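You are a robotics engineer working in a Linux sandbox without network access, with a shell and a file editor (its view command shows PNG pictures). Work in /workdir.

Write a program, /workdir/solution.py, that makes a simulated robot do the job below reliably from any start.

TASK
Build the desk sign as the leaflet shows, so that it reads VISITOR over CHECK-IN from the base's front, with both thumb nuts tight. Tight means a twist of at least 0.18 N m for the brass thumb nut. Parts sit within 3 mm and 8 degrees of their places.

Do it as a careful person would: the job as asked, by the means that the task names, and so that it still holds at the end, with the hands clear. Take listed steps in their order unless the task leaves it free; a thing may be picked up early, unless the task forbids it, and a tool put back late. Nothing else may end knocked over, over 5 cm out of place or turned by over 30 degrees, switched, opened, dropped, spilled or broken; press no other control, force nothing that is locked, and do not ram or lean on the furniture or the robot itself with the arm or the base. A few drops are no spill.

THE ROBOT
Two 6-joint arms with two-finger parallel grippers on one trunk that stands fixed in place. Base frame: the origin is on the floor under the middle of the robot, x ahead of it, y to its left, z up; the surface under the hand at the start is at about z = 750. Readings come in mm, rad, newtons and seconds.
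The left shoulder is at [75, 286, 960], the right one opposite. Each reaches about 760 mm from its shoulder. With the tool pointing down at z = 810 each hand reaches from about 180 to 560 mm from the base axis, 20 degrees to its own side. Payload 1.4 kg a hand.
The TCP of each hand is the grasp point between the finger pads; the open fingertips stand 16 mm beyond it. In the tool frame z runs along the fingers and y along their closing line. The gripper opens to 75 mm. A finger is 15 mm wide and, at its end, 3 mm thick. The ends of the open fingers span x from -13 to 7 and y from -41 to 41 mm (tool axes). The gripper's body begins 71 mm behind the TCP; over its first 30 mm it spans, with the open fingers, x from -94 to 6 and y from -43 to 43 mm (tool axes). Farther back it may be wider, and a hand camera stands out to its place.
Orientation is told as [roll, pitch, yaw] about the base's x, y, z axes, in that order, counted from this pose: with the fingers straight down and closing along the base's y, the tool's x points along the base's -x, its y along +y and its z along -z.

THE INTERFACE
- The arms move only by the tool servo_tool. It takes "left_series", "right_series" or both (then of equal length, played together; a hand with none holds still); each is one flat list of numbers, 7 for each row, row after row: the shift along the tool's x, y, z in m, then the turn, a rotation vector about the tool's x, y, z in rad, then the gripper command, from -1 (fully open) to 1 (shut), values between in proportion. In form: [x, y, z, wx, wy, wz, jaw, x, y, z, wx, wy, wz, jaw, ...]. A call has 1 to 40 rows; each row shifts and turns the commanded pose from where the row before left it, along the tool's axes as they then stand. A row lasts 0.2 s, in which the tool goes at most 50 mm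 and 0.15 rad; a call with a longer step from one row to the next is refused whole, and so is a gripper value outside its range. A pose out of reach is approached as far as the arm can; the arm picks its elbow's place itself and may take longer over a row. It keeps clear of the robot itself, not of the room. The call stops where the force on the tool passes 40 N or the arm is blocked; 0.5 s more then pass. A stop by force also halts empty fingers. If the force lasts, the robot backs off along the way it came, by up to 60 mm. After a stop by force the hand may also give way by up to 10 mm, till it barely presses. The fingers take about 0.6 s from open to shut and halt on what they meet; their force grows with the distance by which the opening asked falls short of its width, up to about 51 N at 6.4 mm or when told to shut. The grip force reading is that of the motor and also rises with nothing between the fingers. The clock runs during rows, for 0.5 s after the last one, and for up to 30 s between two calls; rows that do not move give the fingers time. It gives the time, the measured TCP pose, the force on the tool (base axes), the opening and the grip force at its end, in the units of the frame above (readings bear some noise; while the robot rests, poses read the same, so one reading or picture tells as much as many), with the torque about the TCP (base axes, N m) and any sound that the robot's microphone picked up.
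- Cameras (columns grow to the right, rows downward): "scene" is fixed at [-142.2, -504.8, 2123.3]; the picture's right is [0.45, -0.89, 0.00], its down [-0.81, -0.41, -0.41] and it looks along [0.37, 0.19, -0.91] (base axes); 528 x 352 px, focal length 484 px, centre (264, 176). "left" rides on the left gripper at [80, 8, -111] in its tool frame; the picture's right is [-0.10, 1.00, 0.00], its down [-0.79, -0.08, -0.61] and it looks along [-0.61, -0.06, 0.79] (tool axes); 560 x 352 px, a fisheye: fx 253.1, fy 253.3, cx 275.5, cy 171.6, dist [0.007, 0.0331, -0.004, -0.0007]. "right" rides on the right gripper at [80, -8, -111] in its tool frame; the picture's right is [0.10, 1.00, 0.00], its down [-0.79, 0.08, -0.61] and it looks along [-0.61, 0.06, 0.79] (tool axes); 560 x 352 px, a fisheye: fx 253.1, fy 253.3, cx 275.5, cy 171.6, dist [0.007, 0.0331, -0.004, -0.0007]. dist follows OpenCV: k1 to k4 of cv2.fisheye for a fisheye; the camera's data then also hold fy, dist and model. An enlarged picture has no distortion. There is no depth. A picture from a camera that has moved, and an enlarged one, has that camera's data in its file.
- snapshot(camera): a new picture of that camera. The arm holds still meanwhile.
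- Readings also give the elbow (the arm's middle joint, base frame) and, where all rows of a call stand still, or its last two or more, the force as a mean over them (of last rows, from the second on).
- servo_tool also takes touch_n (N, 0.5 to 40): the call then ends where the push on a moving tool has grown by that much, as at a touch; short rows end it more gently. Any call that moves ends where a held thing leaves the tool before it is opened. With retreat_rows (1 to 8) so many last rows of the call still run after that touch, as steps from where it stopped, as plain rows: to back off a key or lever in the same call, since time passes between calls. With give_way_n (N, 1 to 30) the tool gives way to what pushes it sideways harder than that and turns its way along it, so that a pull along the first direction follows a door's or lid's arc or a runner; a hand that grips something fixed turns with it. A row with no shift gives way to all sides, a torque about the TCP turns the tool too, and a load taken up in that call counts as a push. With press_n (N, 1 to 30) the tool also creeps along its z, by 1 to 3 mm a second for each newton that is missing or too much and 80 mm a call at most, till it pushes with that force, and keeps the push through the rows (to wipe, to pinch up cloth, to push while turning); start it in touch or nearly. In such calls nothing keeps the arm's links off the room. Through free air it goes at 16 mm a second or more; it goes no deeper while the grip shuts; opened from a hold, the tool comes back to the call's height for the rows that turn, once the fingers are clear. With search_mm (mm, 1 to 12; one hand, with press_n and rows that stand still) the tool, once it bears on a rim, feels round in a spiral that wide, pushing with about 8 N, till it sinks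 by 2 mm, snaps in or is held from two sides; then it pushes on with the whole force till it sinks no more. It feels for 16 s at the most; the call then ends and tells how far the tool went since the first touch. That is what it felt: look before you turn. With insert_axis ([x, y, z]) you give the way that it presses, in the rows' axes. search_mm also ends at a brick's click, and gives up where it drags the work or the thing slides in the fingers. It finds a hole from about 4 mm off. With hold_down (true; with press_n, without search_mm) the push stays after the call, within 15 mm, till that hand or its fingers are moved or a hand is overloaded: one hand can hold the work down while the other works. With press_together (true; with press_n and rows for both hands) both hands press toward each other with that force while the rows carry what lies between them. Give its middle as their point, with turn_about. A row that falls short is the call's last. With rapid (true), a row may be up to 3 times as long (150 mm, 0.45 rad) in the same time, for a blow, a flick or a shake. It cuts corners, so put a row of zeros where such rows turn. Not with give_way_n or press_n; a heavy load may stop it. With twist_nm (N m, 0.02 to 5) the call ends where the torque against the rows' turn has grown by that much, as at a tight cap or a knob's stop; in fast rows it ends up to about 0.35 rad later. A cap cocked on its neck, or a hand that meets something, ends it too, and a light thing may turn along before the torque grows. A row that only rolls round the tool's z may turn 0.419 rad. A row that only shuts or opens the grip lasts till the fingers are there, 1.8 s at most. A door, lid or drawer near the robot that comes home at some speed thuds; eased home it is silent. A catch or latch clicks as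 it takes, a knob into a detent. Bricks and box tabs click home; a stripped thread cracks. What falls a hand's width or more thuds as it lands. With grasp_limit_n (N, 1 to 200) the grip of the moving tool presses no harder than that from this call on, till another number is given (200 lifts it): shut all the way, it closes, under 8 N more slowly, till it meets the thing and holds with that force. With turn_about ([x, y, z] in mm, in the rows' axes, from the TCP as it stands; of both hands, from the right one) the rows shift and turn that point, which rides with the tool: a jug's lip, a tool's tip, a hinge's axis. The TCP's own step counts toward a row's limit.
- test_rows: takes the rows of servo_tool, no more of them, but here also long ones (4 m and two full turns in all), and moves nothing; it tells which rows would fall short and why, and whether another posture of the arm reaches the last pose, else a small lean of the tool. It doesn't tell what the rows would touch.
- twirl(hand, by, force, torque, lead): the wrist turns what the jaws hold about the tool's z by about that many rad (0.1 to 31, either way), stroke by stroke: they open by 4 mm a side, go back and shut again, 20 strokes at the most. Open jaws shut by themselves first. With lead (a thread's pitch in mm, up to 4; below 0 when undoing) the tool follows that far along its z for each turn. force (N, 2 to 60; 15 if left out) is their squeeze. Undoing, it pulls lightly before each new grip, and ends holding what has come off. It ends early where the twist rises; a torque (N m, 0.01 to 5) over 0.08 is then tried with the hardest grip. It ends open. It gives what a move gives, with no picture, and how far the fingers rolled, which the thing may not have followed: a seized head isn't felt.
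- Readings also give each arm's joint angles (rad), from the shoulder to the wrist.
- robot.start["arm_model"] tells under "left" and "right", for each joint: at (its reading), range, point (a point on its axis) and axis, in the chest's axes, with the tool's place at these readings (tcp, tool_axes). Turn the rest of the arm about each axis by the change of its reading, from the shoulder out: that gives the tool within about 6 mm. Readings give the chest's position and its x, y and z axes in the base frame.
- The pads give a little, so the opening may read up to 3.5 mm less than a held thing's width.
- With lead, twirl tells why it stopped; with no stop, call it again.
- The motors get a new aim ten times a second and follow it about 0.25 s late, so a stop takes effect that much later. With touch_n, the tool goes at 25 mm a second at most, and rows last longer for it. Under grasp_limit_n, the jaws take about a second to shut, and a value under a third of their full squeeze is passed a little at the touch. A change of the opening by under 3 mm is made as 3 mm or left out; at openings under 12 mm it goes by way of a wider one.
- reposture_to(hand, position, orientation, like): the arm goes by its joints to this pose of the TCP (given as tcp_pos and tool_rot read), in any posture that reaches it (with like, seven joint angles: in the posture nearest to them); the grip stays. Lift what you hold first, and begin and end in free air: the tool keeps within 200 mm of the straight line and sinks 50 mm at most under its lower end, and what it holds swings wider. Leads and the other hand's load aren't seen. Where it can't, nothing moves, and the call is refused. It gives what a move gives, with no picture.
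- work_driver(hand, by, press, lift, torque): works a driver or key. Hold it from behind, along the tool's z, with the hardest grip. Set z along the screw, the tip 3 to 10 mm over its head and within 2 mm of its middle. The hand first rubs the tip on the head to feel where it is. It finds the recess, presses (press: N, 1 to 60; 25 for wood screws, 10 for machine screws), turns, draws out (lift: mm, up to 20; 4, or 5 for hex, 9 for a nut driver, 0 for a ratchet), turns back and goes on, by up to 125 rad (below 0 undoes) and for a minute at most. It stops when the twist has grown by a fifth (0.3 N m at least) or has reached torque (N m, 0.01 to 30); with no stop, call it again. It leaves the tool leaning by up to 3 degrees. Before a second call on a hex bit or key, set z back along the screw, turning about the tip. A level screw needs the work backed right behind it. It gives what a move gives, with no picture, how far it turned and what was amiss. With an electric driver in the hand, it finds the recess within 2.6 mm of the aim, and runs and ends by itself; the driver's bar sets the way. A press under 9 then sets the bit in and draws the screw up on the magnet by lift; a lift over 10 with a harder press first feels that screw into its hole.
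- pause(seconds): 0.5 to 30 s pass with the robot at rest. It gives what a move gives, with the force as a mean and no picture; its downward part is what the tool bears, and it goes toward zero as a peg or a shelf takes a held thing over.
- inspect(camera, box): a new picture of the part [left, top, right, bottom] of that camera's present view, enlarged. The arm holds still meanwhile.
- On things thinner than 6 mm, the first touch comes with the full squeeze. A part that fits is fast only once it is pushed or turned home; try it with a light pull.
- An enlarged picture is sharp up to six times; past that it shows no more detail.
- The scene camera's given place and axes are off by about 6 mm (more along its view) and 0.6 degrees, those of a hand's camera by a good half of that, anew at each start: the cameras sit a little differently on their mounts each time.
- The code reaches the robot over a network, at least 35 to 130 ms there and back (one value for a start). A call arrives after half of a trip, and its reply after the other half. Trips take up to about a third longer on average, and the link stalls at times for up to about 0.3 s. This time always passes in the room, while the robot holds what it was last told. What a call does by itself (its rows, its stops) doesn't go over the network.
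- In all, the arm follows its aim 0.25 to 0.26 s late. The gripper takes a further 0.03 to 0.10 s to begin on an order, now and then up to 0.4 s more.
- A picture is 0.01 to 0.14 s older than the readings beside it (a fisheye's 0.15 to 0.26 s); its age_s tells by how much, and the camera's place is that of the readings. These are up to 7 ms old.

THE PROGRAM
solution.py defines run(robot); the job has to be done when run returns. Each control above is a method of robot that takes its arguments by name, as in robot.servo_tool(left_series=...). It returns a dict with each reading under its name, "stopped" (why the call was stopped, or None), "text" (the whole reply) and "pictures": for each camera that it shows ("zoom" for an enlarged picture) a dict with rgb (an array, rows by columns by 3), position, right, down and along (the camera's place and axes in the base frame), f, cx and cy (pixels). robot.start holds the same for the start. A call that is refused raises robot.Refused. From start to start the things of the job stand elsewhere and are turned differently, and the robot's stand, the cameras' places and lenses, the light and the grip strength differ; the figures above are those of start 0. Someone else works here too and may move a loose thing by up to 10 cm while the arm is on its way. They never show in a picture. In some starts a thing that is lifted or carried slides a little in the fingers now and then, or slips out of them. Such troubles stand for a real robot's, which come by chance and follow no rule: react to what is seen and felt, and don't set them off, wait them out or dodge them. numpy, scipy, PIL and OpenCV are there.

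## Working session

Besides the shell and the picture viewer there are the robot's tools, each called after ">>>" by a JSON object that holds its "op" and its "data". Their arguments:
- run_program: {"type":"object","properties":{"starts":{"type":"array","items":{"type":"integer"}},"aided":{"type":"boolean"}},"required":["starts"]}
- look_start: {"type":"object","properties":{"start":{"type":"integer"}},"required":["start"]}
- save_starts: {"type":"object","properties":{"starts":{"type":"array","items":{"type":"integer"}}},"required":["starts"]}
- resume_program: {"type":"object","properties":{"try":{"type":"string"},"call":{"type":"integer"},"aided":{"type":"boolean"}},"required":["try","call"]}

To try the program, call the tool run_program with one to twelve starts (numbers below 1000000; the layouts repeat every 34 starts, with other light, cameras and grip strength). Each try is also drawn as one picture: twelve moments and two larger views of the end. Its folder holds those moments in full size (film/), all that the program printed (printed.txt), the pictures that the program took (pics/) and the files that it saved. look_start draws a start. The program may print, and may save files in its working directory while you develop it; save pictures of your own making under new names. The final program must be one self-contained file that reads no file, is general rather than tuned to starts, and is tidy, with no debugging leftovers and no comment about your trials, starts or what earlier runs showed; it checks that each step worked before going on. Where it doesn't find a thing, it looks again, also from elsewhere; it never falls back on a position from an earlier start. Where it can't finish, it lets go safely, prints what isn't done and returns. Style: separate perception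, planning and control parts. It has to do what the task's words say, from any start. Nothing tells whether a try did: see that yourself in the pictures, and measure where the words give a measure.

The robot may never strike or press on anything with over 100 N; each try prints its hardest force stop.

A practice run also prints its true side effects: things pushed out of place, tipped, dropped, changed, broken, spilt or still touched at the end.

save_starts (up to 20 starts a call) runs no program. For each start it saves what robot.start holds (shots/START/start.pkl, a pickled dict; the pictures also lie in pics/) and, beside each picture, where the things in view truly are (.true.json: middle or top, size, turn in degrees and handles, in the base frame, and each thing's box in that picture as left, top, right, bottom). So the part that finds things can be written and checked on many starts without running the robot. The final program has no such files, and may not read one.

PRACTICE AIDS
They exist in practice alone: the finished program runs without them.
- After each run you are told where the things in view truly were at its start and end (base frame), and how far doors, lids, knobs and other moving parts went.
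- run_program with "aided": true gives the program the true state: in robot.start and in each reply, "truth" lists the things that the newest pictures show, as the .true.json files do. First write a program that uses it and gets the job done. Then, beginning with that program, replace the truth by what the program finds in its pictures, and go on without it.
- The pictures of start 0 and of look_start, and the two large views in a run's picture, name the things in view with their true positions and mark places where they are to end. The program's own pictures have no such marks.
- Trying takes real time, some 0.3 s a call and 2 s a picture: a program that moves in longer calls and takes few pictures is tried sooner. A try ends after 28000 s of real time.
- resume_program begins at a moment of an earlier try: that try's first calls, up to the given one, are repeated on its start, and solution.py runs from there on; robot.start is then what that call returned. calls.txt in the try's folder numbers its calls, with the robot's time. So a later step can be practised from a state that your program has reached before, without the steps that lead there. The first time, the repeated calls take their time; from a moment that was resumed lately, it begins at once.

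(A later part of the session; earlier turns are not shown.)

```bash
cd /workdir && cat src/75_grasps.py
```

```text
# ======================================================================================
# Planning: grasps, and changes of grasp by way of the desk
# ======================================================================================

class Grasp:
    """The tool's pose in a thing's frame, the width between the pads, and how poor a hold it is.

    With a skew the fingers meet the thing turned by that much, and align it as they shut."""

    def __init__(self, tool, width, cost, skew=None):
        self.tool, self.width, self.cost = tool, width, cost
        self.entry = tool if skew is None else frame(rotation(skew)) @ tool
        self.gap = round(min(width + 18 + (0 if skew is None else 24 * np.linalg.norm(skew)), MAX_GAP))


Hold = namedtuple("Hold", "arm grasp")
Stage = namedtuple("Stage", "release rest cost")
STEEPEST, STAGE_COST, TYPICAL_SQUEEZE = -0.4, 12.0, 1.2
GRIPPER_HULL = gripper_points(30)[ConvexHull(gripper_points(30)).vertices]


def grasp_frame(closing, approach, tip):
    """The tool's pose with the fingertips' middle at `tip`."""
    return frame(np.c_[np.cross(closing, approach), closing, approach], tip - 16 * approach)


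def tile_grasps():
    """Grasps across each pair of faces, from all around, deep and shallow."""
    grasps = []
    for axis, flip, angle in itertools.product(range(3), (1, -1), np.arange(0, 360, 10) * DEG):
        closing = flip * np.eye(3)[axis]
        approach = np.roll([0, np.cos(angle), np.sin(angle)], axis)
        steep = abs(approach[2])
        for aside in (0, -13, 13, -19, 19)[:1 + 2 * (axis < 2) * ((steep < 0.9) * 1 + (steep < 0.7))]:
            aim, slope = aside * UP, np.maximum(np.abs(approach), 1e-9)
            before, beyond = (((TILE / 2 + way * aim * np.sign(approach)) / slope).min() for way in (1, -1))
            for bite, cost in ((24, 0.0), (17, 0.5), (9.5, 2.0), (6.5, 3.5)):
                if bite < before + beyond + 1 and (bite > 7 or before < 10):
                    tool = grasp_frame(closing, approach, aim + (bite - before) * approach)
                    grasps.append(Grasp(tool, TILE[axis], cost + 0.5 * axis + (aside / 18)**2))
    return grasps


def nut_grasps():
    """Grasps across the head, from above, from below and from the side; and across the faces."""
    grasps = []
    for beyond, cost in ((6.5, 0.0), (3.5, 1.0), (1.0, 2.5)):
        for angle in np.arange(0, 360, 10) * DEG:
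            approach = np.array([np.sin(angle), 0, np.cos(angle)])
            tool = grasp_frame(np.array([0, 1, 0]), approach, 2.5 * UP + beyond * approach)
            grasps.append(Grasp(tool, 2 * NUT_HEAD[0], cost))
        for flip in (1, -1):
            tool = grasp_frame(flip * UP, np.array([1, 0, 0]), np.array([beyond - 3, 0, 0]))
            grasps.append(Grasp(tool, NUT_HEAD[2] - NUT_COLLAR[1], cost + 3))
    return grasps


def rail_grasps():
    """Grasps across a rail near its right end, with the camera on that end's side."""
    return [Grasp(shift(0, -along, depth) @ frame(rot_x(tilt * DEG) @ rot_z(np.pi / 2) @ FINGERS_DOWN)
                  @ shift(0, 0, -16), 28.0, abs(along - 115) / 12 + abs(tilt) / 20 + cost)
            for along in (70, 85, 100, 115, 124) for tilt in (-10, 0, 10, 20, 30)
            for depth, cost in ((-6, 0.0), (-2, 1.0), (2.5, 3.0))]


GRASPS = {Tile: tile_grasps(), Nut: nut_grasps(), Rail: rail_grasps()}

# By how many degrees a grasp may be skewed about the vertical, and about a level axis.
SKEWS = {Tile: ((-28, -14, 14, 28), (-8, 8)), Nut: ((-10, 10), ()), Rail: ((), (-10, -5, 5, 10))}

# How a part may be let go on the desk, how it then rests, and what that costs.
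RESTS = {
    Tile: [(np.eye(3), np.eye(3), 0.0),
           *((turn(way * np.pi / 2),) * 2 + (6.0,) for turn in (rot_x, rot_y) for way in (-1, 1))],
    Nut: [(np.eye(3), np.eye(3), 0.0), *((rot_y(way * 15 * DEG), np.eye(3), 2.5) for way in (-1, 1)),
          *((rot_y(way * angle * DEG), rot_y(way * np.pi / 2), cost)
            for way in (-1, 1) for angle, cost in ((90, 8.0), (102, 10.0)))],
    Rail: [(np.eye(3), np.eye(3), 0.0)]}


def skewed(grasp, thing):
    """The skewed variants of a grasp, for a thing as it lies."""
    up = thing.pose[2, :3]
    axes = up, np.cross(up, grasp.tool[:3, 1])
    return [Grasp(grasp.tool, grasp.width, grasp.cost + abs(angle) / 5, axis * angle * DEG)
            for axis, angles in zip(axes, SKEWS[type(thing)]) for angle in angles]


def rough_costs(arms, tools, poses):
    """About how awkward each arm's tool, given in a thing's frame, is at each of the thing's
    poses; this minds only the arm and the desk."""
    tools, costs = np.reshape(tools, (-1, 4, 4)), np.full((len(arms), len(poses)), np.inf)
    steep = tools[:, :3, 2] @ poses[:, 2, :3].T < STEEPEST
    for arm in dict.fromkeys(arms):
        pairs = np.argwhere(steep & np.array([other is arm for other in arms])[:, None])
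        for rows, columns in (part.T for part in np.array_split(pairs, len(pairs) // 20000 + 1)):
            placed = poses[columns] @ tools[rows]
            height = (placed[:, 2, :3] @ GRIPPER_HULL.T).min(1) + placed[:, 2, 3] - DESK
            room = joint_room(arm.rough_joints(placed))
            cost = (3 * (1 + placed[:, 2, 2]) + 0.1 / np.maximum(room, 0.02)
                    + np.maximum(6 / np.maximum(height, TIGHT), TYPICAL_SQUEEZE))
            costs[rows, columns] = np.where((room > 0.02) & (height > TIGHT), cost, np.inf)
    return costs


def leeway(arm, tool, move, distances):
    """The first of these distances by which the arm can move the tool from a pose; else 0."""
    return next((d for d in distances if arm.joints_for(move(tool, d), margin=0.04) is not None), 0.0)


def grasp_cost(arm, tool, grasp, obstacles, needed=TIGHT):
    """How awkward it is to take or leave a thing with the tool at a pose; inf if impossible."""
    joints = arm.joints_for(tool, margin=0.02 + 0.015 * needed)
    if tool[2, 2] > STEEPEST or joints is None:
        return np.inf
    opened, closed = gripper_points(grasp.gap), gripper_points(round(grasp.width))
    clear = obstacles.clearance(transform(tool, opened), 12.0)
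    if clear <= needed or not obstacles.allow_links(arm, joints):
        return np.inf
    back, lift = leeway(arm, tool, backed, APPROACHES), leeway(arm, tool, raised, LIFTS)
    if not (back and lift):
        return np.inf
    for way, points in [*((backed(tool, share * back), opened) for share in (0.2, 0.45, 0.7, 1)),
                        *((raised(tool, share * lift), closed) for share in (0, 0.5, 1))]:
        clear = obstacles.clearance(transform(way, points), clear)
        if clear <= needed:
            return np.inf
    return (3 * (1 + tool[2, 2]) + 6 / clear + 0.1 / joint_room(joints)
            + (APPROACHES[0] - back + LIFTS[0] - lift) / 15)


def free_spots(scene, thing, shunned):
    """Places on the bare desk with room around them, spread out, as (cost, place)."""
    spots = level_grid(DESK, 12.0).reshape(-1, 3)
    spots = spots[(spots[:, :2] @ scene.extent[:, :2].T + scene.extent[:, 2]).max(1) < -25]
    for other in shunned:
        spots = spots[other.distance(spots) > 130]
    low, high = (np.min([other.distance(spots + height * UP) for other in scene.things(thing)
                         if other.corners[:, 2].max() > DESK + height], 0) for height in (2, 95))
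    costs = np.where(low > 32, 60 / np.clip(low, 32, 90) + 80 / np.clip(high, 20, 160), np.inf)
    chosen = []
    while np.isfinite(costs.min()):
        chosen.append((costs.min(), spots[costs.argmin()]))
        costs[np.linalg.norm(spots - chosen[-1][1], axis=1) < 60] = np.inf
    return chosen


def stages(thing, spots, obstacles):
    """The ways in which a thing can be left at these spots."""
    corners = transform(inverse(thing.pose), thing.corners)

    def on_desk(axes, spot):
        return frame(axes, spot - (corners @ axes[2]).min() * UP)

    found = [Stage(on_desk(rot_z(yaw) @ release, spot), on_desk(rot_z(yaw) @ rest, spot),
                   STAGE_COST + cost + own + np.linalg.norm(spot - thing.place) / 400)
             for cost, spot in spots for release, rest, own in RESTS[type(thing)]
             for yaw in np.arange(0, 360, 30) * DEG]
    if isinstance(thing, Rail):
        points = load_points(thing, shift(0, 0, 8))
        found = [s for s in found if obstacles.clearance(transform(s.rest, points), 8.0) > 7.5]
    return found


class Transfer:
    """Plans how a thing gets into a grasp that suits a goal, by way of the desk if need be.

    `goal(arm, grasp)` tells how awkward a grasp is for what is to be done with the thing; without
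    a goal any stage will do that is not near the shunned things. All choices are first rated
    roughly; the most promising are then rated exactly."""

    def __init__(self, scene, thing, arms, goal=None, shunned=()):
        self.thing, self.obstacles = thing, Obstacles(scene.things(thing))
        self.aliases = np.array(thing.aliases)
        self.holds = [Hold(arm, grasp) for arm in arms for grasp in GRASPS[type(thing)]]
        self.goals = np.array([goal(*hold) if goal else np.inf for hold in self.holds])
        if np.isfinite(self.goals).any():
            self.goals -= self.goals.min()
        self.stages = stages(thing, free_spots(scene, thing, shunned), self.obstacles)
        self.releases, self.rests = (np.reshape([stage[k] for stage in self.stages], (-1, 4, 4)) for k in (0, 1))
        self.own = np.array([stage.cost for stage in self.stages])

    @staticmethod
    def _leavings(holds, releases):
        """The rough costs of leaving the thing from these holds at these poses."""
        return rough_costs([hold.arm for hold in holds], [hold.grasp.tool for hold in holds], releases)

    def _takings(self, holds, poses):
        """The rough costs of taking the thing, by hold, pose and alias."""
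        costs = rough_costs([hold.arm for hold in holds], [hold.grasp.entry for hold in holds],
                            (poses[:, None] @ self.aliases).reshape(-1, 4, 4))
        own = np.array([hold.grasp.cost for hold in holds])
        return (costs + own[:, None]).reshape(len(holds), len(poses), len(self.aliases))

    def _take(self, hold, pose, rough):
        """The exact cost of taking the thing at a pose, and the alias with which it is lowest."""
        (arm, grasp), best = hold, (np.inf, None)
        for k in np.argsort(rough):
            if rough[k] < best[0]:
                cost = grasp.cost + grasp_cost(arm, pose @ self.aliases[k] @ grasp.entry, grasp, self.obstacles)
                best = (cost, self.aliases[k]) if cost < best[0] else best
        return best

    def _onward(self, goals, column):
        """The exact cost of a stage and of going on from it."""
        pose, finals, best = self.rests[column], np.flatnonzero(np.isfinite(goals)), np.inf
        takings = self._takings([self.holds[row] for row in finals], pose[None])[:, 0]
        rough = takings.min(1) + goals[finals]
        for k in np.argsort(rough)[:8]:
            if rough[k] < best:
                best = min(best, self._take(self.holds[finals[k]], pose, takings[k])[0] + goals[finals[k]])
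        return self.own[column] + best

    def _rough_onward(self, goals):
        """The rough cost of each stage and of going on from it."""
        finals, onward = np.flatnonzero(np.isfinite(goals)), np.full(len(self.stages), np.inf)
        for rows in np.array_split(finals, len(finals) // 30 + 1):
            takings = self._takings([self.holds[row] for row in rows], self.rests).min(2)
            onward = np.minimum(onward, (takings + goals[rows, None]).min(0, initial=np.inf))
        return self.own + onward

    def _best(self, holds, takings, leavings, onward, goals):
        """The total cost, the hold's number and the stage of the best way through a stage."""
        onward, rated = onward.copy(), set()
        for _ in range(1500 if leavings.size else 0):
            totals = takings[:, None] + leavings + onward
            row, column = np.unravel_index(totals.argmin(), totals.shape)
            if not np.isfinite(totals[row, column]):
                break
            if goals is not None and column not in rated:
                onward[column] = self._onward(goals, column)
                rated.add(column)
            elif (row, column) not in rated:
                arm, grasp = holds[row]
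                leavings[row, column] = grasp_cost(arm, self.releases[column] @ grasp.tool, grasp, self.obstacles)
                rated.add((row, column))
            else:
                return totals[row, column], row, self.stages[column]
        return np.inf, None, None

    def _staging(self, holds, takings):
        """The best way through a stage from which the goal is one, two or three grasps away;
        failing that, through any stage."""
        leavings, goals = self._leavings(holds, self.releases), self.goals
        for _ in range(3):
            onward = self._rough_onward(goals)
            best = self._best(holds, takings, leavings, onward, goals)
            if np.isfinite(best[0]):
                return best
            useful = np.argsort(onward)[:min(np.isfinite(onward).sum(), 150)]
            goals = (self._leavings(self.holds, self.releases[useful]) + onward[useful]).min(1, initial=np.inf)
        cost, row, stage = self._best(holds, takings, leavings, self.own, None)
        return cost + 3 * STAGE_COST, row, stage

    def _first(self, holds, goals):
        pose = self.thing.pose
        rough = self._takings(holds, pose[None])[:, 0]
        takes = {row: self._take(holds[row], pose, rough[row]) for row in np.flatnonzero(np.isfinite(goals))}
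        cost, row = min(((takes[row][0] + goals[row], row) for row in takes), default=(np.inf, None))
        stage = None
        if cost > STAGE_COST + 6:
            takes = [self._take(hold, pose, costs) for hold, costs in zip(holds, rough)]
            rows = [row for row, take in enumerate(takes) if np.isfinite(take[0])]
            staged = self._staging([holds[row] for row in rows], np.array([takes[row][0] for row in rows]))
            if staged[0] < cost:
                cost, row, stage = staged[0], rows[staged[1]], staged[2]
        return (*holds[row], takes[row][1], stage) if np.isfinite(cost) else None

    def first_hold(self, direct=True):
        """The arm, the grasp and the alias with which to take the thing, and its stage, which is
        None if the grasp suits the goal; None if the thing can't be taken."""
        goals = self.goals if direct else np.full(len(self.holds), np.inf)
        found = self._first(self.holds, goals)
        if found is None:
            holds = [Hold(arm, variant) for arm, grasp in self.holds for variant in skewed(grasp, self.thing)]
            found = self._first(holds, np.repeat(goals, len(holds) // len(goals)))
        return found

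    def stage_for(self, arm, grasp):
        """Where to leave the thing that is held with this grasp."""
        stage = self._staging([Hold(arm, grasp)], np.zeros(1))[2]
        if stage is None:
            raise Trouble(f"there is no place for {self.thing.name}")
        return stage


# ======================================================================================
# Planning: the parts' places
# ======================================================================================

TILT_ACROSS, TILT_ALONG = 11 * DEG, 4.5 * DEG
NUT_HOVER, STARTING_HEIGHTS, TURNING_HEIGHTS = 18.0, (-3, 11), (-6, 0)


class Slot:
    """A tile's place. The tile goes in leaning to the left and to one side (`side` is 1 away
    from the reader, -1 toward), so that one corner leads. That corner's place is told from
    the slot's own corner: inward across the slot, inward along it, and up from the rim."""

    def __init__(self, host, index, side=1):
        self.host, self.index, self.side = host, index, side
        self.ways = np.array([-side, -1, 1])
        self.lead = np.array([side, 1, -1]) * TILE / 2
        self.rim = np.array([0, slot_y(index, len(host.row)), host.height])
        self.corner = self.rim - self.ways * (*SLOT_SIZE, 0) / 2

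    @property
    def seat(self):
        return self.host.pose @ shift(*self.rim + (TILE[2] / 2 - SLOT_DEPTH) * UP)

    def leaning(self, place, lean=1.0):
        """The tile's pose with its leading corner at a place, and that share of the full lean."""
        axes = rot_y(lean * self.side * TILT_ACROSS) @ rot_x(-lean * TILT_ALONG)
        return self.host.pose @ frame(axes, self.corner + self.ways * place) @ shift(*-self.lead)

    def place_of(self, pose):
        """The place of the leading corner of a tile with this pose."""
        return (transform(inverse(self.host.pose) @ pose, self.lead) - self.corner) * self.ways

    def direction(self, vector):
        return self.host.pose[:3, :3] @ (self.ways * vector)

    def cost(self, arm, grasp, obstacles, needed=TIGHT):
        """How awkward a grasp is for putting a tile in; the camera has to be on the right."""
        x, y, z = grasp.tool[:3, :3].T
        tip = transform(grasp.tool, (0, 0, 16))
        if abs(y[0]) < 0.95 or x[1] > -0.6 or z[1] < -0.2 or not -6 < tip[2] < 19:
            return np.inf
        poses = [self.leaning((3, 3, -3)), self.leaning((0.6, 0.6, -SLOT_DEPTH), 0.0)]
        return sum(grasp_cost(arm, pose @ grasp.tool, grasp, obstacles, needed) for pose in poses)


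def rail_cost(arm, grasp, rail, base, obstacles):
    """How awkward a grasp is for putting a rail over the posts."""
    tools = [base.pose @ shift(0, 0, height) @ grasp.tool for height in (rail.seat, POST_TIP + 15)]
    if arm.joints_for(tools[1], margin=0.08) is None:
        return np.inf
    return grasp_cost(arm, tools[0], grasp, obstacles)


def stroke_yaws(arm, tip, tool, heights):
    """The yaws, clockwise, through which an arm can turn a nut at these heights over a post's
    tip; `tool` is the tool's pose in the nut's frame."""
    yaws = heading(tip - arm.foot) + np.arange(112, -113, -8) * DEG
    free = [all(arm.joints_for(frame(rot_z(yaw), tip + height * UP) @ tool, margin=0.08) is not None
                for height in heights) for yaw in yaws]
    runs, count = ndimage.label(free)
    return max((yaws[runs == k + 1] for k in range(count)), key=len, default=yaws[:0])


def starting_yaws(arm, tip, tool):
    """The yaws of a nut's first turn; at the first of them it can also be held over the tip."""
    yaws, high = (stroke_yaws(arm, tip, tool, heights) for heights in (STARTING_HEIGHTS, [NUT_HOVER + 8]))
    return yaws[yaws <= high[0]] if np.isin(high, yaws).any() else yaws[:0]


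def turning_tool(arm, tip):
    """The tool's pose, in a seated nut's frame, with which an arm has the longest stroke."""
    tools = [frame(rot_y(-tilt * DEG) @ FINGERS_DOWN, 3.5 * UP) @ shift(0, 0, -12) for tilt in (0, 10, 20, 30)]
    return max(tools, key=lambda tool: len(stroke_yaws(arm, tip, tool, TURNING_HEIGHTS)) - 12 * abs(tool[2, 0]))


def nut_cost(arm, grasp, tip):
    """How awkward a grasp is for starting a nut on a post."""
    if grasp.tool[2, 2] > -np.cos(35 * DEG) or abs(grasp.tool[2, 1]) > 0.1:
        return np.inf
    count = len(starting_yaws(arm, tip, grasp.tool))
    return 100 / count + 4 * abs(grasp.tool[2, 0]) if count > 10 else np.inf
```

```bash
cd /workdir && cat src/80_hand.py src/85_skills.py
```

```text
# ======================================================================================
# Control: one hand
# ======================================================================================

HALF_BAND = np.array([0.004, 0.015, 0.015, 0.010, 0.012, 0.011])
STIFFNESS = np.array([80.0, 80.0, 80.0, 10.0, 10.0, 10.0]) * 1000
ROW_SHIFT, ROW_TURN, MAX_ROWS, FAST = 45.0, 0.14, 40, 60.0


class Hand:
    """Moves one arm. Its joints stop short of their command by a friction band, so each
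    command is sent that far beyond its goal; the bands are learned on the way."""

    def __init__(self, robot, side):
        self.robot, self.side = robot, side
        self.reading = robot.start
        read = self.read_pose()
        self.arm = Arm(side, inverse(read) @ camera_pose(robot.start["pictures"][side]))
        self.command = self.joints
        self.band, self.anchored, self.strain = HALF_BAND.copy(), np.zeros(6), 0.0
        self.jaw, self.white = -1.0, np.zeros(3, np.float32)
        self.lens = Picture(robot.start["pictures"][side], self.arm, self.command, self.gap, self.white)
        self.held, self.grip, self.width = None, None, 0.0

    def read_pose(self):
        axes = Rotation.from_euler("xyz", self.reading[self.side + "_tool_rot"]).as_matrix()
        return frame(axes @ FINGERS_DOWN, self.reading[self.side + "_tcp_pos"])

    @property
    def joints(self):
        return self.arm.backward(self.read_pose())

    @property
    def preload(self):
        return preload_of(self.command, self.joints)

    @property
    def tool(self):
        return self.arm.true_tool(self.joints, self.preload)

    @property
    def gap(self):
        return self.reading[self.side + "_finger_gap"]

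    @property
    def twist(self):
        """The torque against a clockwise turn about the vertical, with the joints' friction."""
        return self.reading[self.side + "_moment"][2]

    @property
    def grasp(self):
        return Grasp(inverse(self.grip), self.width, 0.0)

    @property
    def holds(self):
        return self.held is not None and self.width - 4 < self.gap < self.width + 2.5

    def look(self):
        data = self.robot.snapshot(camera=self.side)["pictures"][self.side]
        return Picture(data, self.arm, self.command, self.gap, self.white)

    def zoom(self, points, least=60.0):
        """An enlarged picture that holds these points."""
        pixels = self.lens.seen_from(self.joints).project(points)
        size = np.array(self.lens.rgb.shape[1::-1])
        half = np.clip(np.ptp(pixels, axis=0).max() / 2 + 8, least / 2, size[1] / 2)
        middle = np.clip((pixels.min(0) + pixels.max(0)) / 2, half, size - half)
        box = np.r_[middle - half, middle + half].round().tolist()
        data = self.robot.inspect(camera=self.side, box=box)["pictures"]["zoom"]
        return Picture(data, self.arm, self.command, self.gap, self.white)

    def send(self, commands, rest=1, **options):
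        """Play one row for each joint command, and some rows that stand still."""
        poses = [self.arm.forward(joints) for joints in [self.command, *commands]]
        steps = [inverse(a) @ b for a, b in zip(poses, poses[1:])] + [np.eye(4)] * rest
        rows = np.array([[*(step[:3, 3] / 1000), *rotation_vector(step), self.jaw] for step in steps])
        for first in range(0, len(rows), MAX_ROWS):
            series = {self.side + "_series": rows[first:first + MAX_ROWS].ravel().tolist()}
            try:
                self.reading = self.robot.servo_tool(**series, **options)
                stopped = self.reading["stopped"] or ("short" in self.reading["text"] and "it fell short")
            except self.robot.Refused as refusal:
                stopped = refusal
            if stopped:
                self.command, self.anchored, self.strain = self.joints, np.zeros(6), 0.0
                raise Trouble(f"the {self.side} arm stopped: {stopped}")
        self.command = commands[-1] if len(commands) else self.command

    def _rows_to(self, start, end, pace):
        """Commands from one to another in steps that a row can make."""
        for count in itertools.count(1):
            commands = np.linspace(start, end, count + 1)
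            poses = [self.arm.forward(joints) for joints in commands]
            steps = np.array([difference(a, b) for a, b in zip(poses, poses[1:])])
            turn, move = np.linalg.norm(steps.reshape(-1, 2, 3), axis=2).max(0)
            if turn < ROW_TURN and move < ROW_SHIFT and (np.abs(end - start) * LEVERS).max() < pace * count:
                return list(commands[1:])

    def follow(self, postures, pace=FAST, dwell=1, strains=None, least=0.2):
        """Go through these postures, in a straight line of the joints from each to the next.

        With strains, the commands lie that much farther still, to push on something. In free
        air the joints come to rest a band short of the command; that tells where the command
        is, and how wide the bands are."""
        commands, here, free = [self.command], self.joints, strains is None
        lead, run = self.command - here - self.strain, np.zeros(6)
        for posture, strain in zip(postures, [0.0] * len(postures) if free else strains):
            step = posture - here
            moving = np.abs(step) * LEVERS > np.where(step * lead >= self.band * np.abs(step) / 2, 0, least)
            posture = np.where(moving, posture, here)
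            turned = np.where(moving, np.sign(step) * self.band, lead)
            if np.abs(turned - lead).max() > 0.004:
                commands += self._rows_to(commands[-1], here + turned + self.strain, FAST)
            commands += self._rows_to(commands[-1], posture + turned + strain, pace)
            commands += commands[-1:] * dwell
            run = np.where(moving & (run * step < 0), 0, run) + posture - here
            here, lead, self.strain = posture, turned, strain
        before = self.joints
        self.send(commands[1:], (4 if pace > FAST / 2 else 2) - dwell)
        if free:
            way = np.sign(lead)
            slid = (np.abs(run) > 0.015) | ((self.joints - before) * way * LEVERS > 0.4)
            short = (self.command - self.joints) * way - self.band
            self.band = self.band + 0.15 * np.clip(short, -0.01, 0.01) * (self.anchored == -way)
            self.anchored = np.where(slid, way, 0)
            stuck = np.clip(self.command - self.joints, -self.band, self.band)
            self.command = self.joints + np.where(slid, way * self.band, stuck)

    def posture_for(self, tool):
        """The joints for a true pose, with the backlash of the way there."""
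        joints = self.arm.joints_for(tool, self.preload, 0.0)
        if joints is None:
            raise Trouble("a pose is out of reach")
        moving = np.abs(joints - self.joints) > 0.001
        preload = np.where(moving, np.sign(joints - self.joints), self.preload)
        better = self.arm.joints_for(tool, preload, 0.0)
        return joints if better is None else better

    def line(self, *goals, pace=15.0):
        """Go through true poses in straight lines."""
        postures = []
        for start, goal in zip([self.tool, *goals], goals):
            twist = difference(start, goal)
            count = int(max(np.linalg.norm(twist[3:]) / 14, np.linalg.norm(twist[:3]) / 0.1)) + 1
            postures += [self.posture_for(nudged(start, twist * (k + 1) / count)) for k in range(count)]
        self.follow(postures, pace, dwell=0)

    def push(self, stages, point, pace=4.0):
        """Go through true poses while a point of the tool pushes with a force; stages are
        pairs of a pose and a force."""
        postures = [self.posture_for(tool) for tool, _ in stages]
        strains = [self.arm.point_rates(joints, point) @ force / STIFFNESS
                   for joints, (_, force) in zip(postures, stages)]
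        self.follow(postures, pace, dwell=0, strains=strains, least=0.7)

    def trim(self, goal, within=1.0, tries=3):
        """Bring the tool to a true pose near by; gives the error left."""
        for attempt in range(tries + 1):
            twist = difference(self.tool, goal)
            error = max(np.linalg.norm(twist[3:]), 60 * np.linalg.norm(twist[:3]))
            if error < within or attempt == tries:
                return error
            posture = self.posture_for(goal)
            miss = np.abs(posture - self.joints) * LEVERS
            self.follow([np.where(miss > min(0.5 * within, 0.5 * miss.max()), posture, self.joints)], dwell=0)

    def relax(self):
        """Take the push out of the joints."""
        self.send(self._rows_to(self.command, self.joints, FAST), rest=0)
        self.anchored, self.strain = np.zeros(6), 0.0

    def anchor(self):
        """Move every joint a little, upward, to learn where its command is."""
        self.follow([self.joints - 0.03 * np.r_[np.sign(self.joints[0]), 1, 1, np.sign(self.joints[3:])]])

    def aim_gap(self, gap):
        """The fingers go to this gap during the next move."""
        self.jaw = float(np.clip(1 - 2 * gap / MAX_GAP, -1, 1))

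    def open(self, gap):
        self.aim_gap(gap)
        self.send([], rest=2)

    def shut(self, squeeze=200):
        self.aim_gap(0)
        self.send([], rest=2, grasp_limit_n=squeeze)

    def take(self, thing, grasp):
        """Shut on a thing; the pads centre it and turn it square to themselves."""
        self.shut()
        self.held, self.width = thing, grasp.width
        off = inverse(self.tool) @ thing.pose @ grasp.entry
        self.grip = twist_frame(np.r_[rotation_vector(off), off[:3, 3]] * (0, 1, 0, 1, 0, 1)) @ inverse(grasp.tool)
        if not self.holds:
            raise Trouble(f"{thing.name} is not between the fingers")
        thing.held = True

    def measure(self, *points):
        """Take a picture of the held thing, and of these points, and correct the grip by it."""
        thing = self.held
        if not self.holds:
            raise Trouble(f"{thing.name} is no longer between the fingers")
        thing.pose = self.tool @ self.grip
        picture = self.look() if isinstance(thing, Rail) else self.zoom(np.concatenate([thing.corners, *points]))
        self.grip = find_in_hand(thing, self.grip, picture)
        return picture

    def release(self):
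        """Open gently and draw the fingers back."""
        self.relax()
        self.open(max(self.gap, self.width) + 18)
        if self.held is not None:
            self.held.held = False
        self.held = None
        self.withdraw()

    def lift(self):
        self.line(raised(self.tool, leeway(self.arm, self.tool, raised, (*LIFTS, 10))))

    def withdraw(self):
        """Go back along the fingers, or else upward, as far as the arm can."""
        tool = self.tool
        for move, distances in ((backed, APPROACHES), (raised, LIFTS), (backed, (20, 10))):
            if distance := leeway(self.arm, tool, move, distances):
                return self.line(move(tool, distance), pace=20)


# ======================================================================================
# Control: fitting the parts
# ======================================================================================

NO_FORCE = np.zeros(3)


class Seating:
    """Puts the held tile into a slot. Its leading corner goes in where there is room, is
    pushed into the slot's corner, and stays there while the tile is raised upright."""

    HIGH, OVER = (4.0, 7.0, 50.0), (3.2, 4.0)

    def __init__(self, hand, slot, scene):
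        self.hand, self.slot, self.scene, self.host = hand, slot, scene, slot.host

    def tool(self, place, lean=1.0):
        return self.slot.leaning(place, lean) @ inverse(self.hand.grip)

    def felt(self):
        return self.slot.place_of(self.hand.tool @ self.hand.grip)

    def push(self, *stages, pace=4.0):
        """Stages are the leading corner's place, the lean, and the force toward the corner."""
        self.hand.push([(self.tool(place, lean), -self.slot.direction(force)) for place, lean, force in stages],
                       transform(self.hand.grip, self.slot.lead), pace)

    def measure(self):
        around = transform(self.host.pose, self.slot.rim + box_corners((-24, -60, 0), (24, 16, 0)))
        picture = self.hand.measure(around)
        self.slot.host = self.scene.as_seen(self.host, picture)
        return picture

    def touch_down(self):
        """Set the tile on the rim. A picture tells least along its line of sight, so the tile
        is taken to be where, on that line, it touches."""
        self.hand.line(self.tool((*self.OVER, 12)), pace=10)
        self.hand.line(self.tool((*self.OVER, 3)), pace=4)
        self.hand.trim(self.tool((*self.OVER, 3)), 1.8, 1)
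        self.push(((*self.OVER, -4.5), 1.0, NO_FORCE), pace=3)
        eye, pose = self.measure().eye, self.hand.held.pose
        poses = [shift(*step * unit(transform(pose, self.slot.lead) - eye)) @ pose
                 for step in np.arange(-5, 5, 0.1)]
        places = np.array([self.slot.place_of(pose) for pose in poses])
        depths = ((SLOT_SIZE - places[:, :2]) * np.tan([TILT_ACROSS, TILT_ALONG])).min(1)
        touching = places[:, 2] < -depths * np.all(places[:, :2] > 0, axis=1)
        if touching.any() and not touching[0]:
            self.hand.grip = inverse(self.hand.tool) @ poses[touching.argmax()]

    def slide_in(self):
        """Whether the tile goes down to the slot's floor."""
        corner = (0.4, 0.2, min(self.felt()[2], -1.8) - 0.3)
        self.push((corner, 1.0, (3, 3, 4)))
        if np.any(self.felt()[:2] > (1.6, 1.4)):
            self.push((corner, 1.0, (4.5, 4.5, 3)))
        if np.any(self.felt()[:2] < (-3, -4.5)):
            return False
        self.push(((0.7, 0.3, -4.5), 0.8, (2.3, 2.3, 4)), ((0.5, 0.3, -6), 0.55, (1.7, 1.7, 5.5)),
                  ((0.3, 0.2, -7), 0.3, (1.5, 1.5, 7)), pace=5)
        if self.felt()[2] > -4.5:
            return False
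        self.push(((0.5, 0.5, -7), 0.0, (0, 0, 5)), pace=6)
        return self.felt()[2] < -5.5

    def run(self):
        for _ in range(4):
            self.measure()
            obstacles = Obstacles(self.scene.things(self.hand.held))
            if not np.isfinite(self.slot.cost(self.hand.arm, self.hand.grasp, obstacles, 0.0)):
                break
            self.touch_down()
            if self.slide_in():
                return
            self.hand.relax()
            self.hand.line(raised(self.hand.tool, 18), pace=6)
            self.hand.line(self.tool(self.HIGH))
        raise Trouble("the tile doesn't go into its slot")


class Mounting:
    """Puts the held rail over the posts: at each step of theirs first the hole near the hand,
    then the far one, which is swung to and fro until it drops."""

    def __init__(self, hand, scene):
        self.hand, self.scene, self.base = hand, scene, scene.base

    def tool(self, near, far, offset=(0, 0), swing=0.0):
        """The tool's pose with the holes at these heights."""
        axes = rot_z(swing / (2 * POST_Y)) @ rot_x((far - near) / (2 * POST_Y))
        hole = frame(axes, (offset[0], offset[1] - POST_Y, near))
        return self.base.pose @ hole @ shift(0, POST_Y, 0) @ inverse(self.hand.grip)

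    def beside(self, height):
        return self.tool(POST_TIP + height, POST_TIP + height + 2, (-30, 0))

    def felt(self):
        """The heights of the near hole and of the far one."""
        holes = np.c_[Base.posts, (0, 0)]
        return transform(inverse(self.base.pose) @ self.hand.tool @ self.hand.grip, holes)[:, 2]

    def push(self, tools, force=NO_FORCE):
        self.hand.push([(tool, force) for tool in tools], transform(self.hand.grip, (0, -60, 0)), 3)

    def pass_step(self, level):
        """Whether both holes go over the step of the posts that ends at this height."""
        self.hand.line(self.tool(level + 5, level + 12), pace=8)
        self.hand.trim(self.tool(level + 5, level + 12))
        self.push([self.tool(level - 5, level + 7)])
        for radius in (1.5, 3.0):
            if self.felt()[0] > level - 2.5:
                self.push([self.tool(level - 5, level + 7, offset) for offset in [*circle(radius, 0, 8), (0, 0)]])
        if self.felt()[0] > level - 2.5:
            return False
        self.push([self.tool(level - 6, level - 9)])
        for width in (9, 18):
            self.push([self.tool(level - 6, level - 9, swing=swing) for swing in (width, -width, 0)])
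            if self.felt()[1] < level - 4:
                return True
        return False

    def run(self):
        seat = self.hand.held.seat
        for _ in range(3):
            self.hand.line(self.beside(10))
            self.base = self.scene.as_seen(self.scene.base, self.hand.measure())
            if all(self.pass_step(top) for _, top in POST_STEPS[::-1] if top > seat):
                self.hand.line(self.tool(seat + 1, seat + 1), pace=6)
                self.push([self.tool(seat - 1, seat - 1)], -2 * UP)
                if np.all(self.felt() < seat + (2.5, 5)):
                    return
            self.hand.relax()
            self.hand.line(self.tool(POST_TIP + 12, POST_TIP + 14), pace=6)
        raise Trouble("the rail doesn't go over the posts")


class AtPost:
    """Work at the tip of one post."""

    def __init__(self, hand, post, scene):
        self.hand, self.post, self.scene = hand, post, scene
        self.tip = transform(scene.base.pose, (*post, POST_TIP))

    @property
    def shank(self):
        return self.tip + box_corners((-9, -9, -85), (9, 9, 0))

    def find_tip(self, picture):
        self.tip = transform(self.scene.as_seen(self.scene.base, picture).pose, (*self.post, POST_TIP))


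class Threading(AtPost):
    """Puts the held thumb nut on a post and gives it its first turn."""

    @property
    def yaws(self):
        if not np.isfinite(nut_cost(self.hand.arm, self.hand.grasp, self.tip)):
            raise Trouble("the nut has turned in the fingers")
        return starting_yaws(self.hand.arm, self.tip, self.hand.grasp.tool)

    def tool(self, height, yaw):
        """The tool's pose with the nut's collar that high over the post's tip."""
        return frame(rot_z(yaw), self.tip + (height - NUT_COLLAR[1]) * UP) @ inverse(self.hand.grip)

    def felt(self):
        """The nut's collar from the post's tip."""
        return transform(self.hand.tool @ self.hand.grip, NUT_COLLAR[1] * UP) - self.tip

    def push(self, height, yaws, force, pace):
        self.hand.push([(self.tool(height, yaw), -force * UP) for yaw in yaws], self.hand.grip[:3, 3], pace)

    def run(self):
        hand = self.hand
        for _ in range(4):
            hand.line(self.tool(NUT_HOVER, self.yaws[0]))
            self.find_tip(hand.measure(self.shank))
            yaws = self.yaws
            hand.line(self.tool(3, yaws[0]), pace=4)
            hand.trim(self.tool(3, yaws[0]), 0.7, 4)
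            self.push(-6, yaws[:1], 0, 3)
            self.push(-9, yaws[:1], 2, 3)
            self.push(self.felt()[2] - 0.5, yaws, 3, FAST)
            if self.felt()[2] < -3 and np.linalg.norm(self.felt()[:2]) < 5:
                return
            hand.relax()
            hand.line(self.tool(3, yaws[-1]), pace=4)
            hand.follow([hand.posture_for(self.tool(3, yaw)) for yaw in yaws[::-1]], dwell=0)
        raise Trouble("the nut doesn't go on its post")


class Screwing(AtPost):
    """Screws a started thumb nut down, stroke by stroke, and tightens it."""

    OPEN, LIGHT_SQUEEZE, WHOLE_WAY = 50.0, 14.0, 9 * 2 * np.pi
    SEATING_TWIST, TIGHT_TWIST, TIGHTENING_LEAD = 0.08, 0.28, 2.6 * DEG

    def __init__(self, hand, post, scene, nut):
        super().__init__(hand, post, scene)
        self.nut, self.hold = nut, turning_tool(hand.arm, self.tip)
        self.yaws = stroke_yaws(hand.arm, self.tip, self.hold, TURNING_HEIGHTS)
        self.friction = []

    def tool(self, yaw):
        return frame(rot_z(yaw), self.tip + (NUT_SEAT - POST_TIP) * UP) @ self.hold

    def above(self):
        """A pose over the nut from which the fingers can come down around it."""
        for yaw in self.yaws:
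            if distance := leeway(self.hand.arm, self.tool(yaw), backed, APPROACHES[1:]):
                return backed(self.tool(yaw), distance)
        raise Trouble("the nut is out of reach")

    @property
    def yaw(self):
        middle = self.yaws.mean()
        return middle + heading(rot_z(-middle) @ -self.hand.tool[:3, 0])

    def regrip(self, yaw, squeeze):
        """Let the nut go, turn to a yaw and grip it there."""
        hand = self.hand
        hand.relax()
        hand.open(self.OPEN)
        yaws = np.linspace(self.yaw, yaw, int(abs(yaw - self.yaw) / (8 * DEG)) + 2)
        hand.follow([hand.posture_for(self.tool(yaw)) for yaw in yaws], dwell=0)
        hand.shut(squeeze)
        if abs(hand.gap - 2 * NUT_HEAD[0]) > 4:
            raise Trouble("the nut is not on its post", self.nut)

    def turn(self, yaws):
        self.hand.push([(self.tool(yaw), -UP) for yaw in yaws], np.zeros(3), FAST)

    def run_down(self):
        """One stroke with a grip that slips at a light twist; whether the nut met the rail."""
        self.regrip(self.yaws[0], self.LIGHT_SQUEEZE)
        for part in np.array_split(self.yaws[1:], 3):
            self.turn(part)
            if len(self.friction) >= 3 and self.hand.twist > np.median(self.friction) + self.SEATING_TWIST:
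                return True
            self.friction.append(self.hand.twist)
        return False

    def tighten(self):
        """Whether the nut stands against the full twist. The wrist's command leads it by a
        fixed angle, which bounds the twist."""
        self.regrip(self.yaws[len(self.yaws) // 3], 200)
        start, stands = self.yaw, 0
        while stands < 2 and start - self.yaw < 50 * DEG:
            before = self.yaw
            self.turn([before - self.TIGHTENING_LEAD])
            firm = self.hand.twist > np.median(self.friction) + self.TIGHT_TWIST
            stands += firm or before - self.yaw < 0.2 * DEG
        return stands == 2 and firm

    def run(self):
        self.find_tip(self.hand.zoom(self.shank))
        self.hand.line(self.tool(self.yaw), pace=8)
        strokes = int(self.WHOLE_WAY / np.ptp(self.yaws))
        for stroke in range(2 * strokes):
            if (self.run_down() or stroke >= strokes) and self.tighten():
                return
        raise Trouble("the nut doesn't get tight")
```

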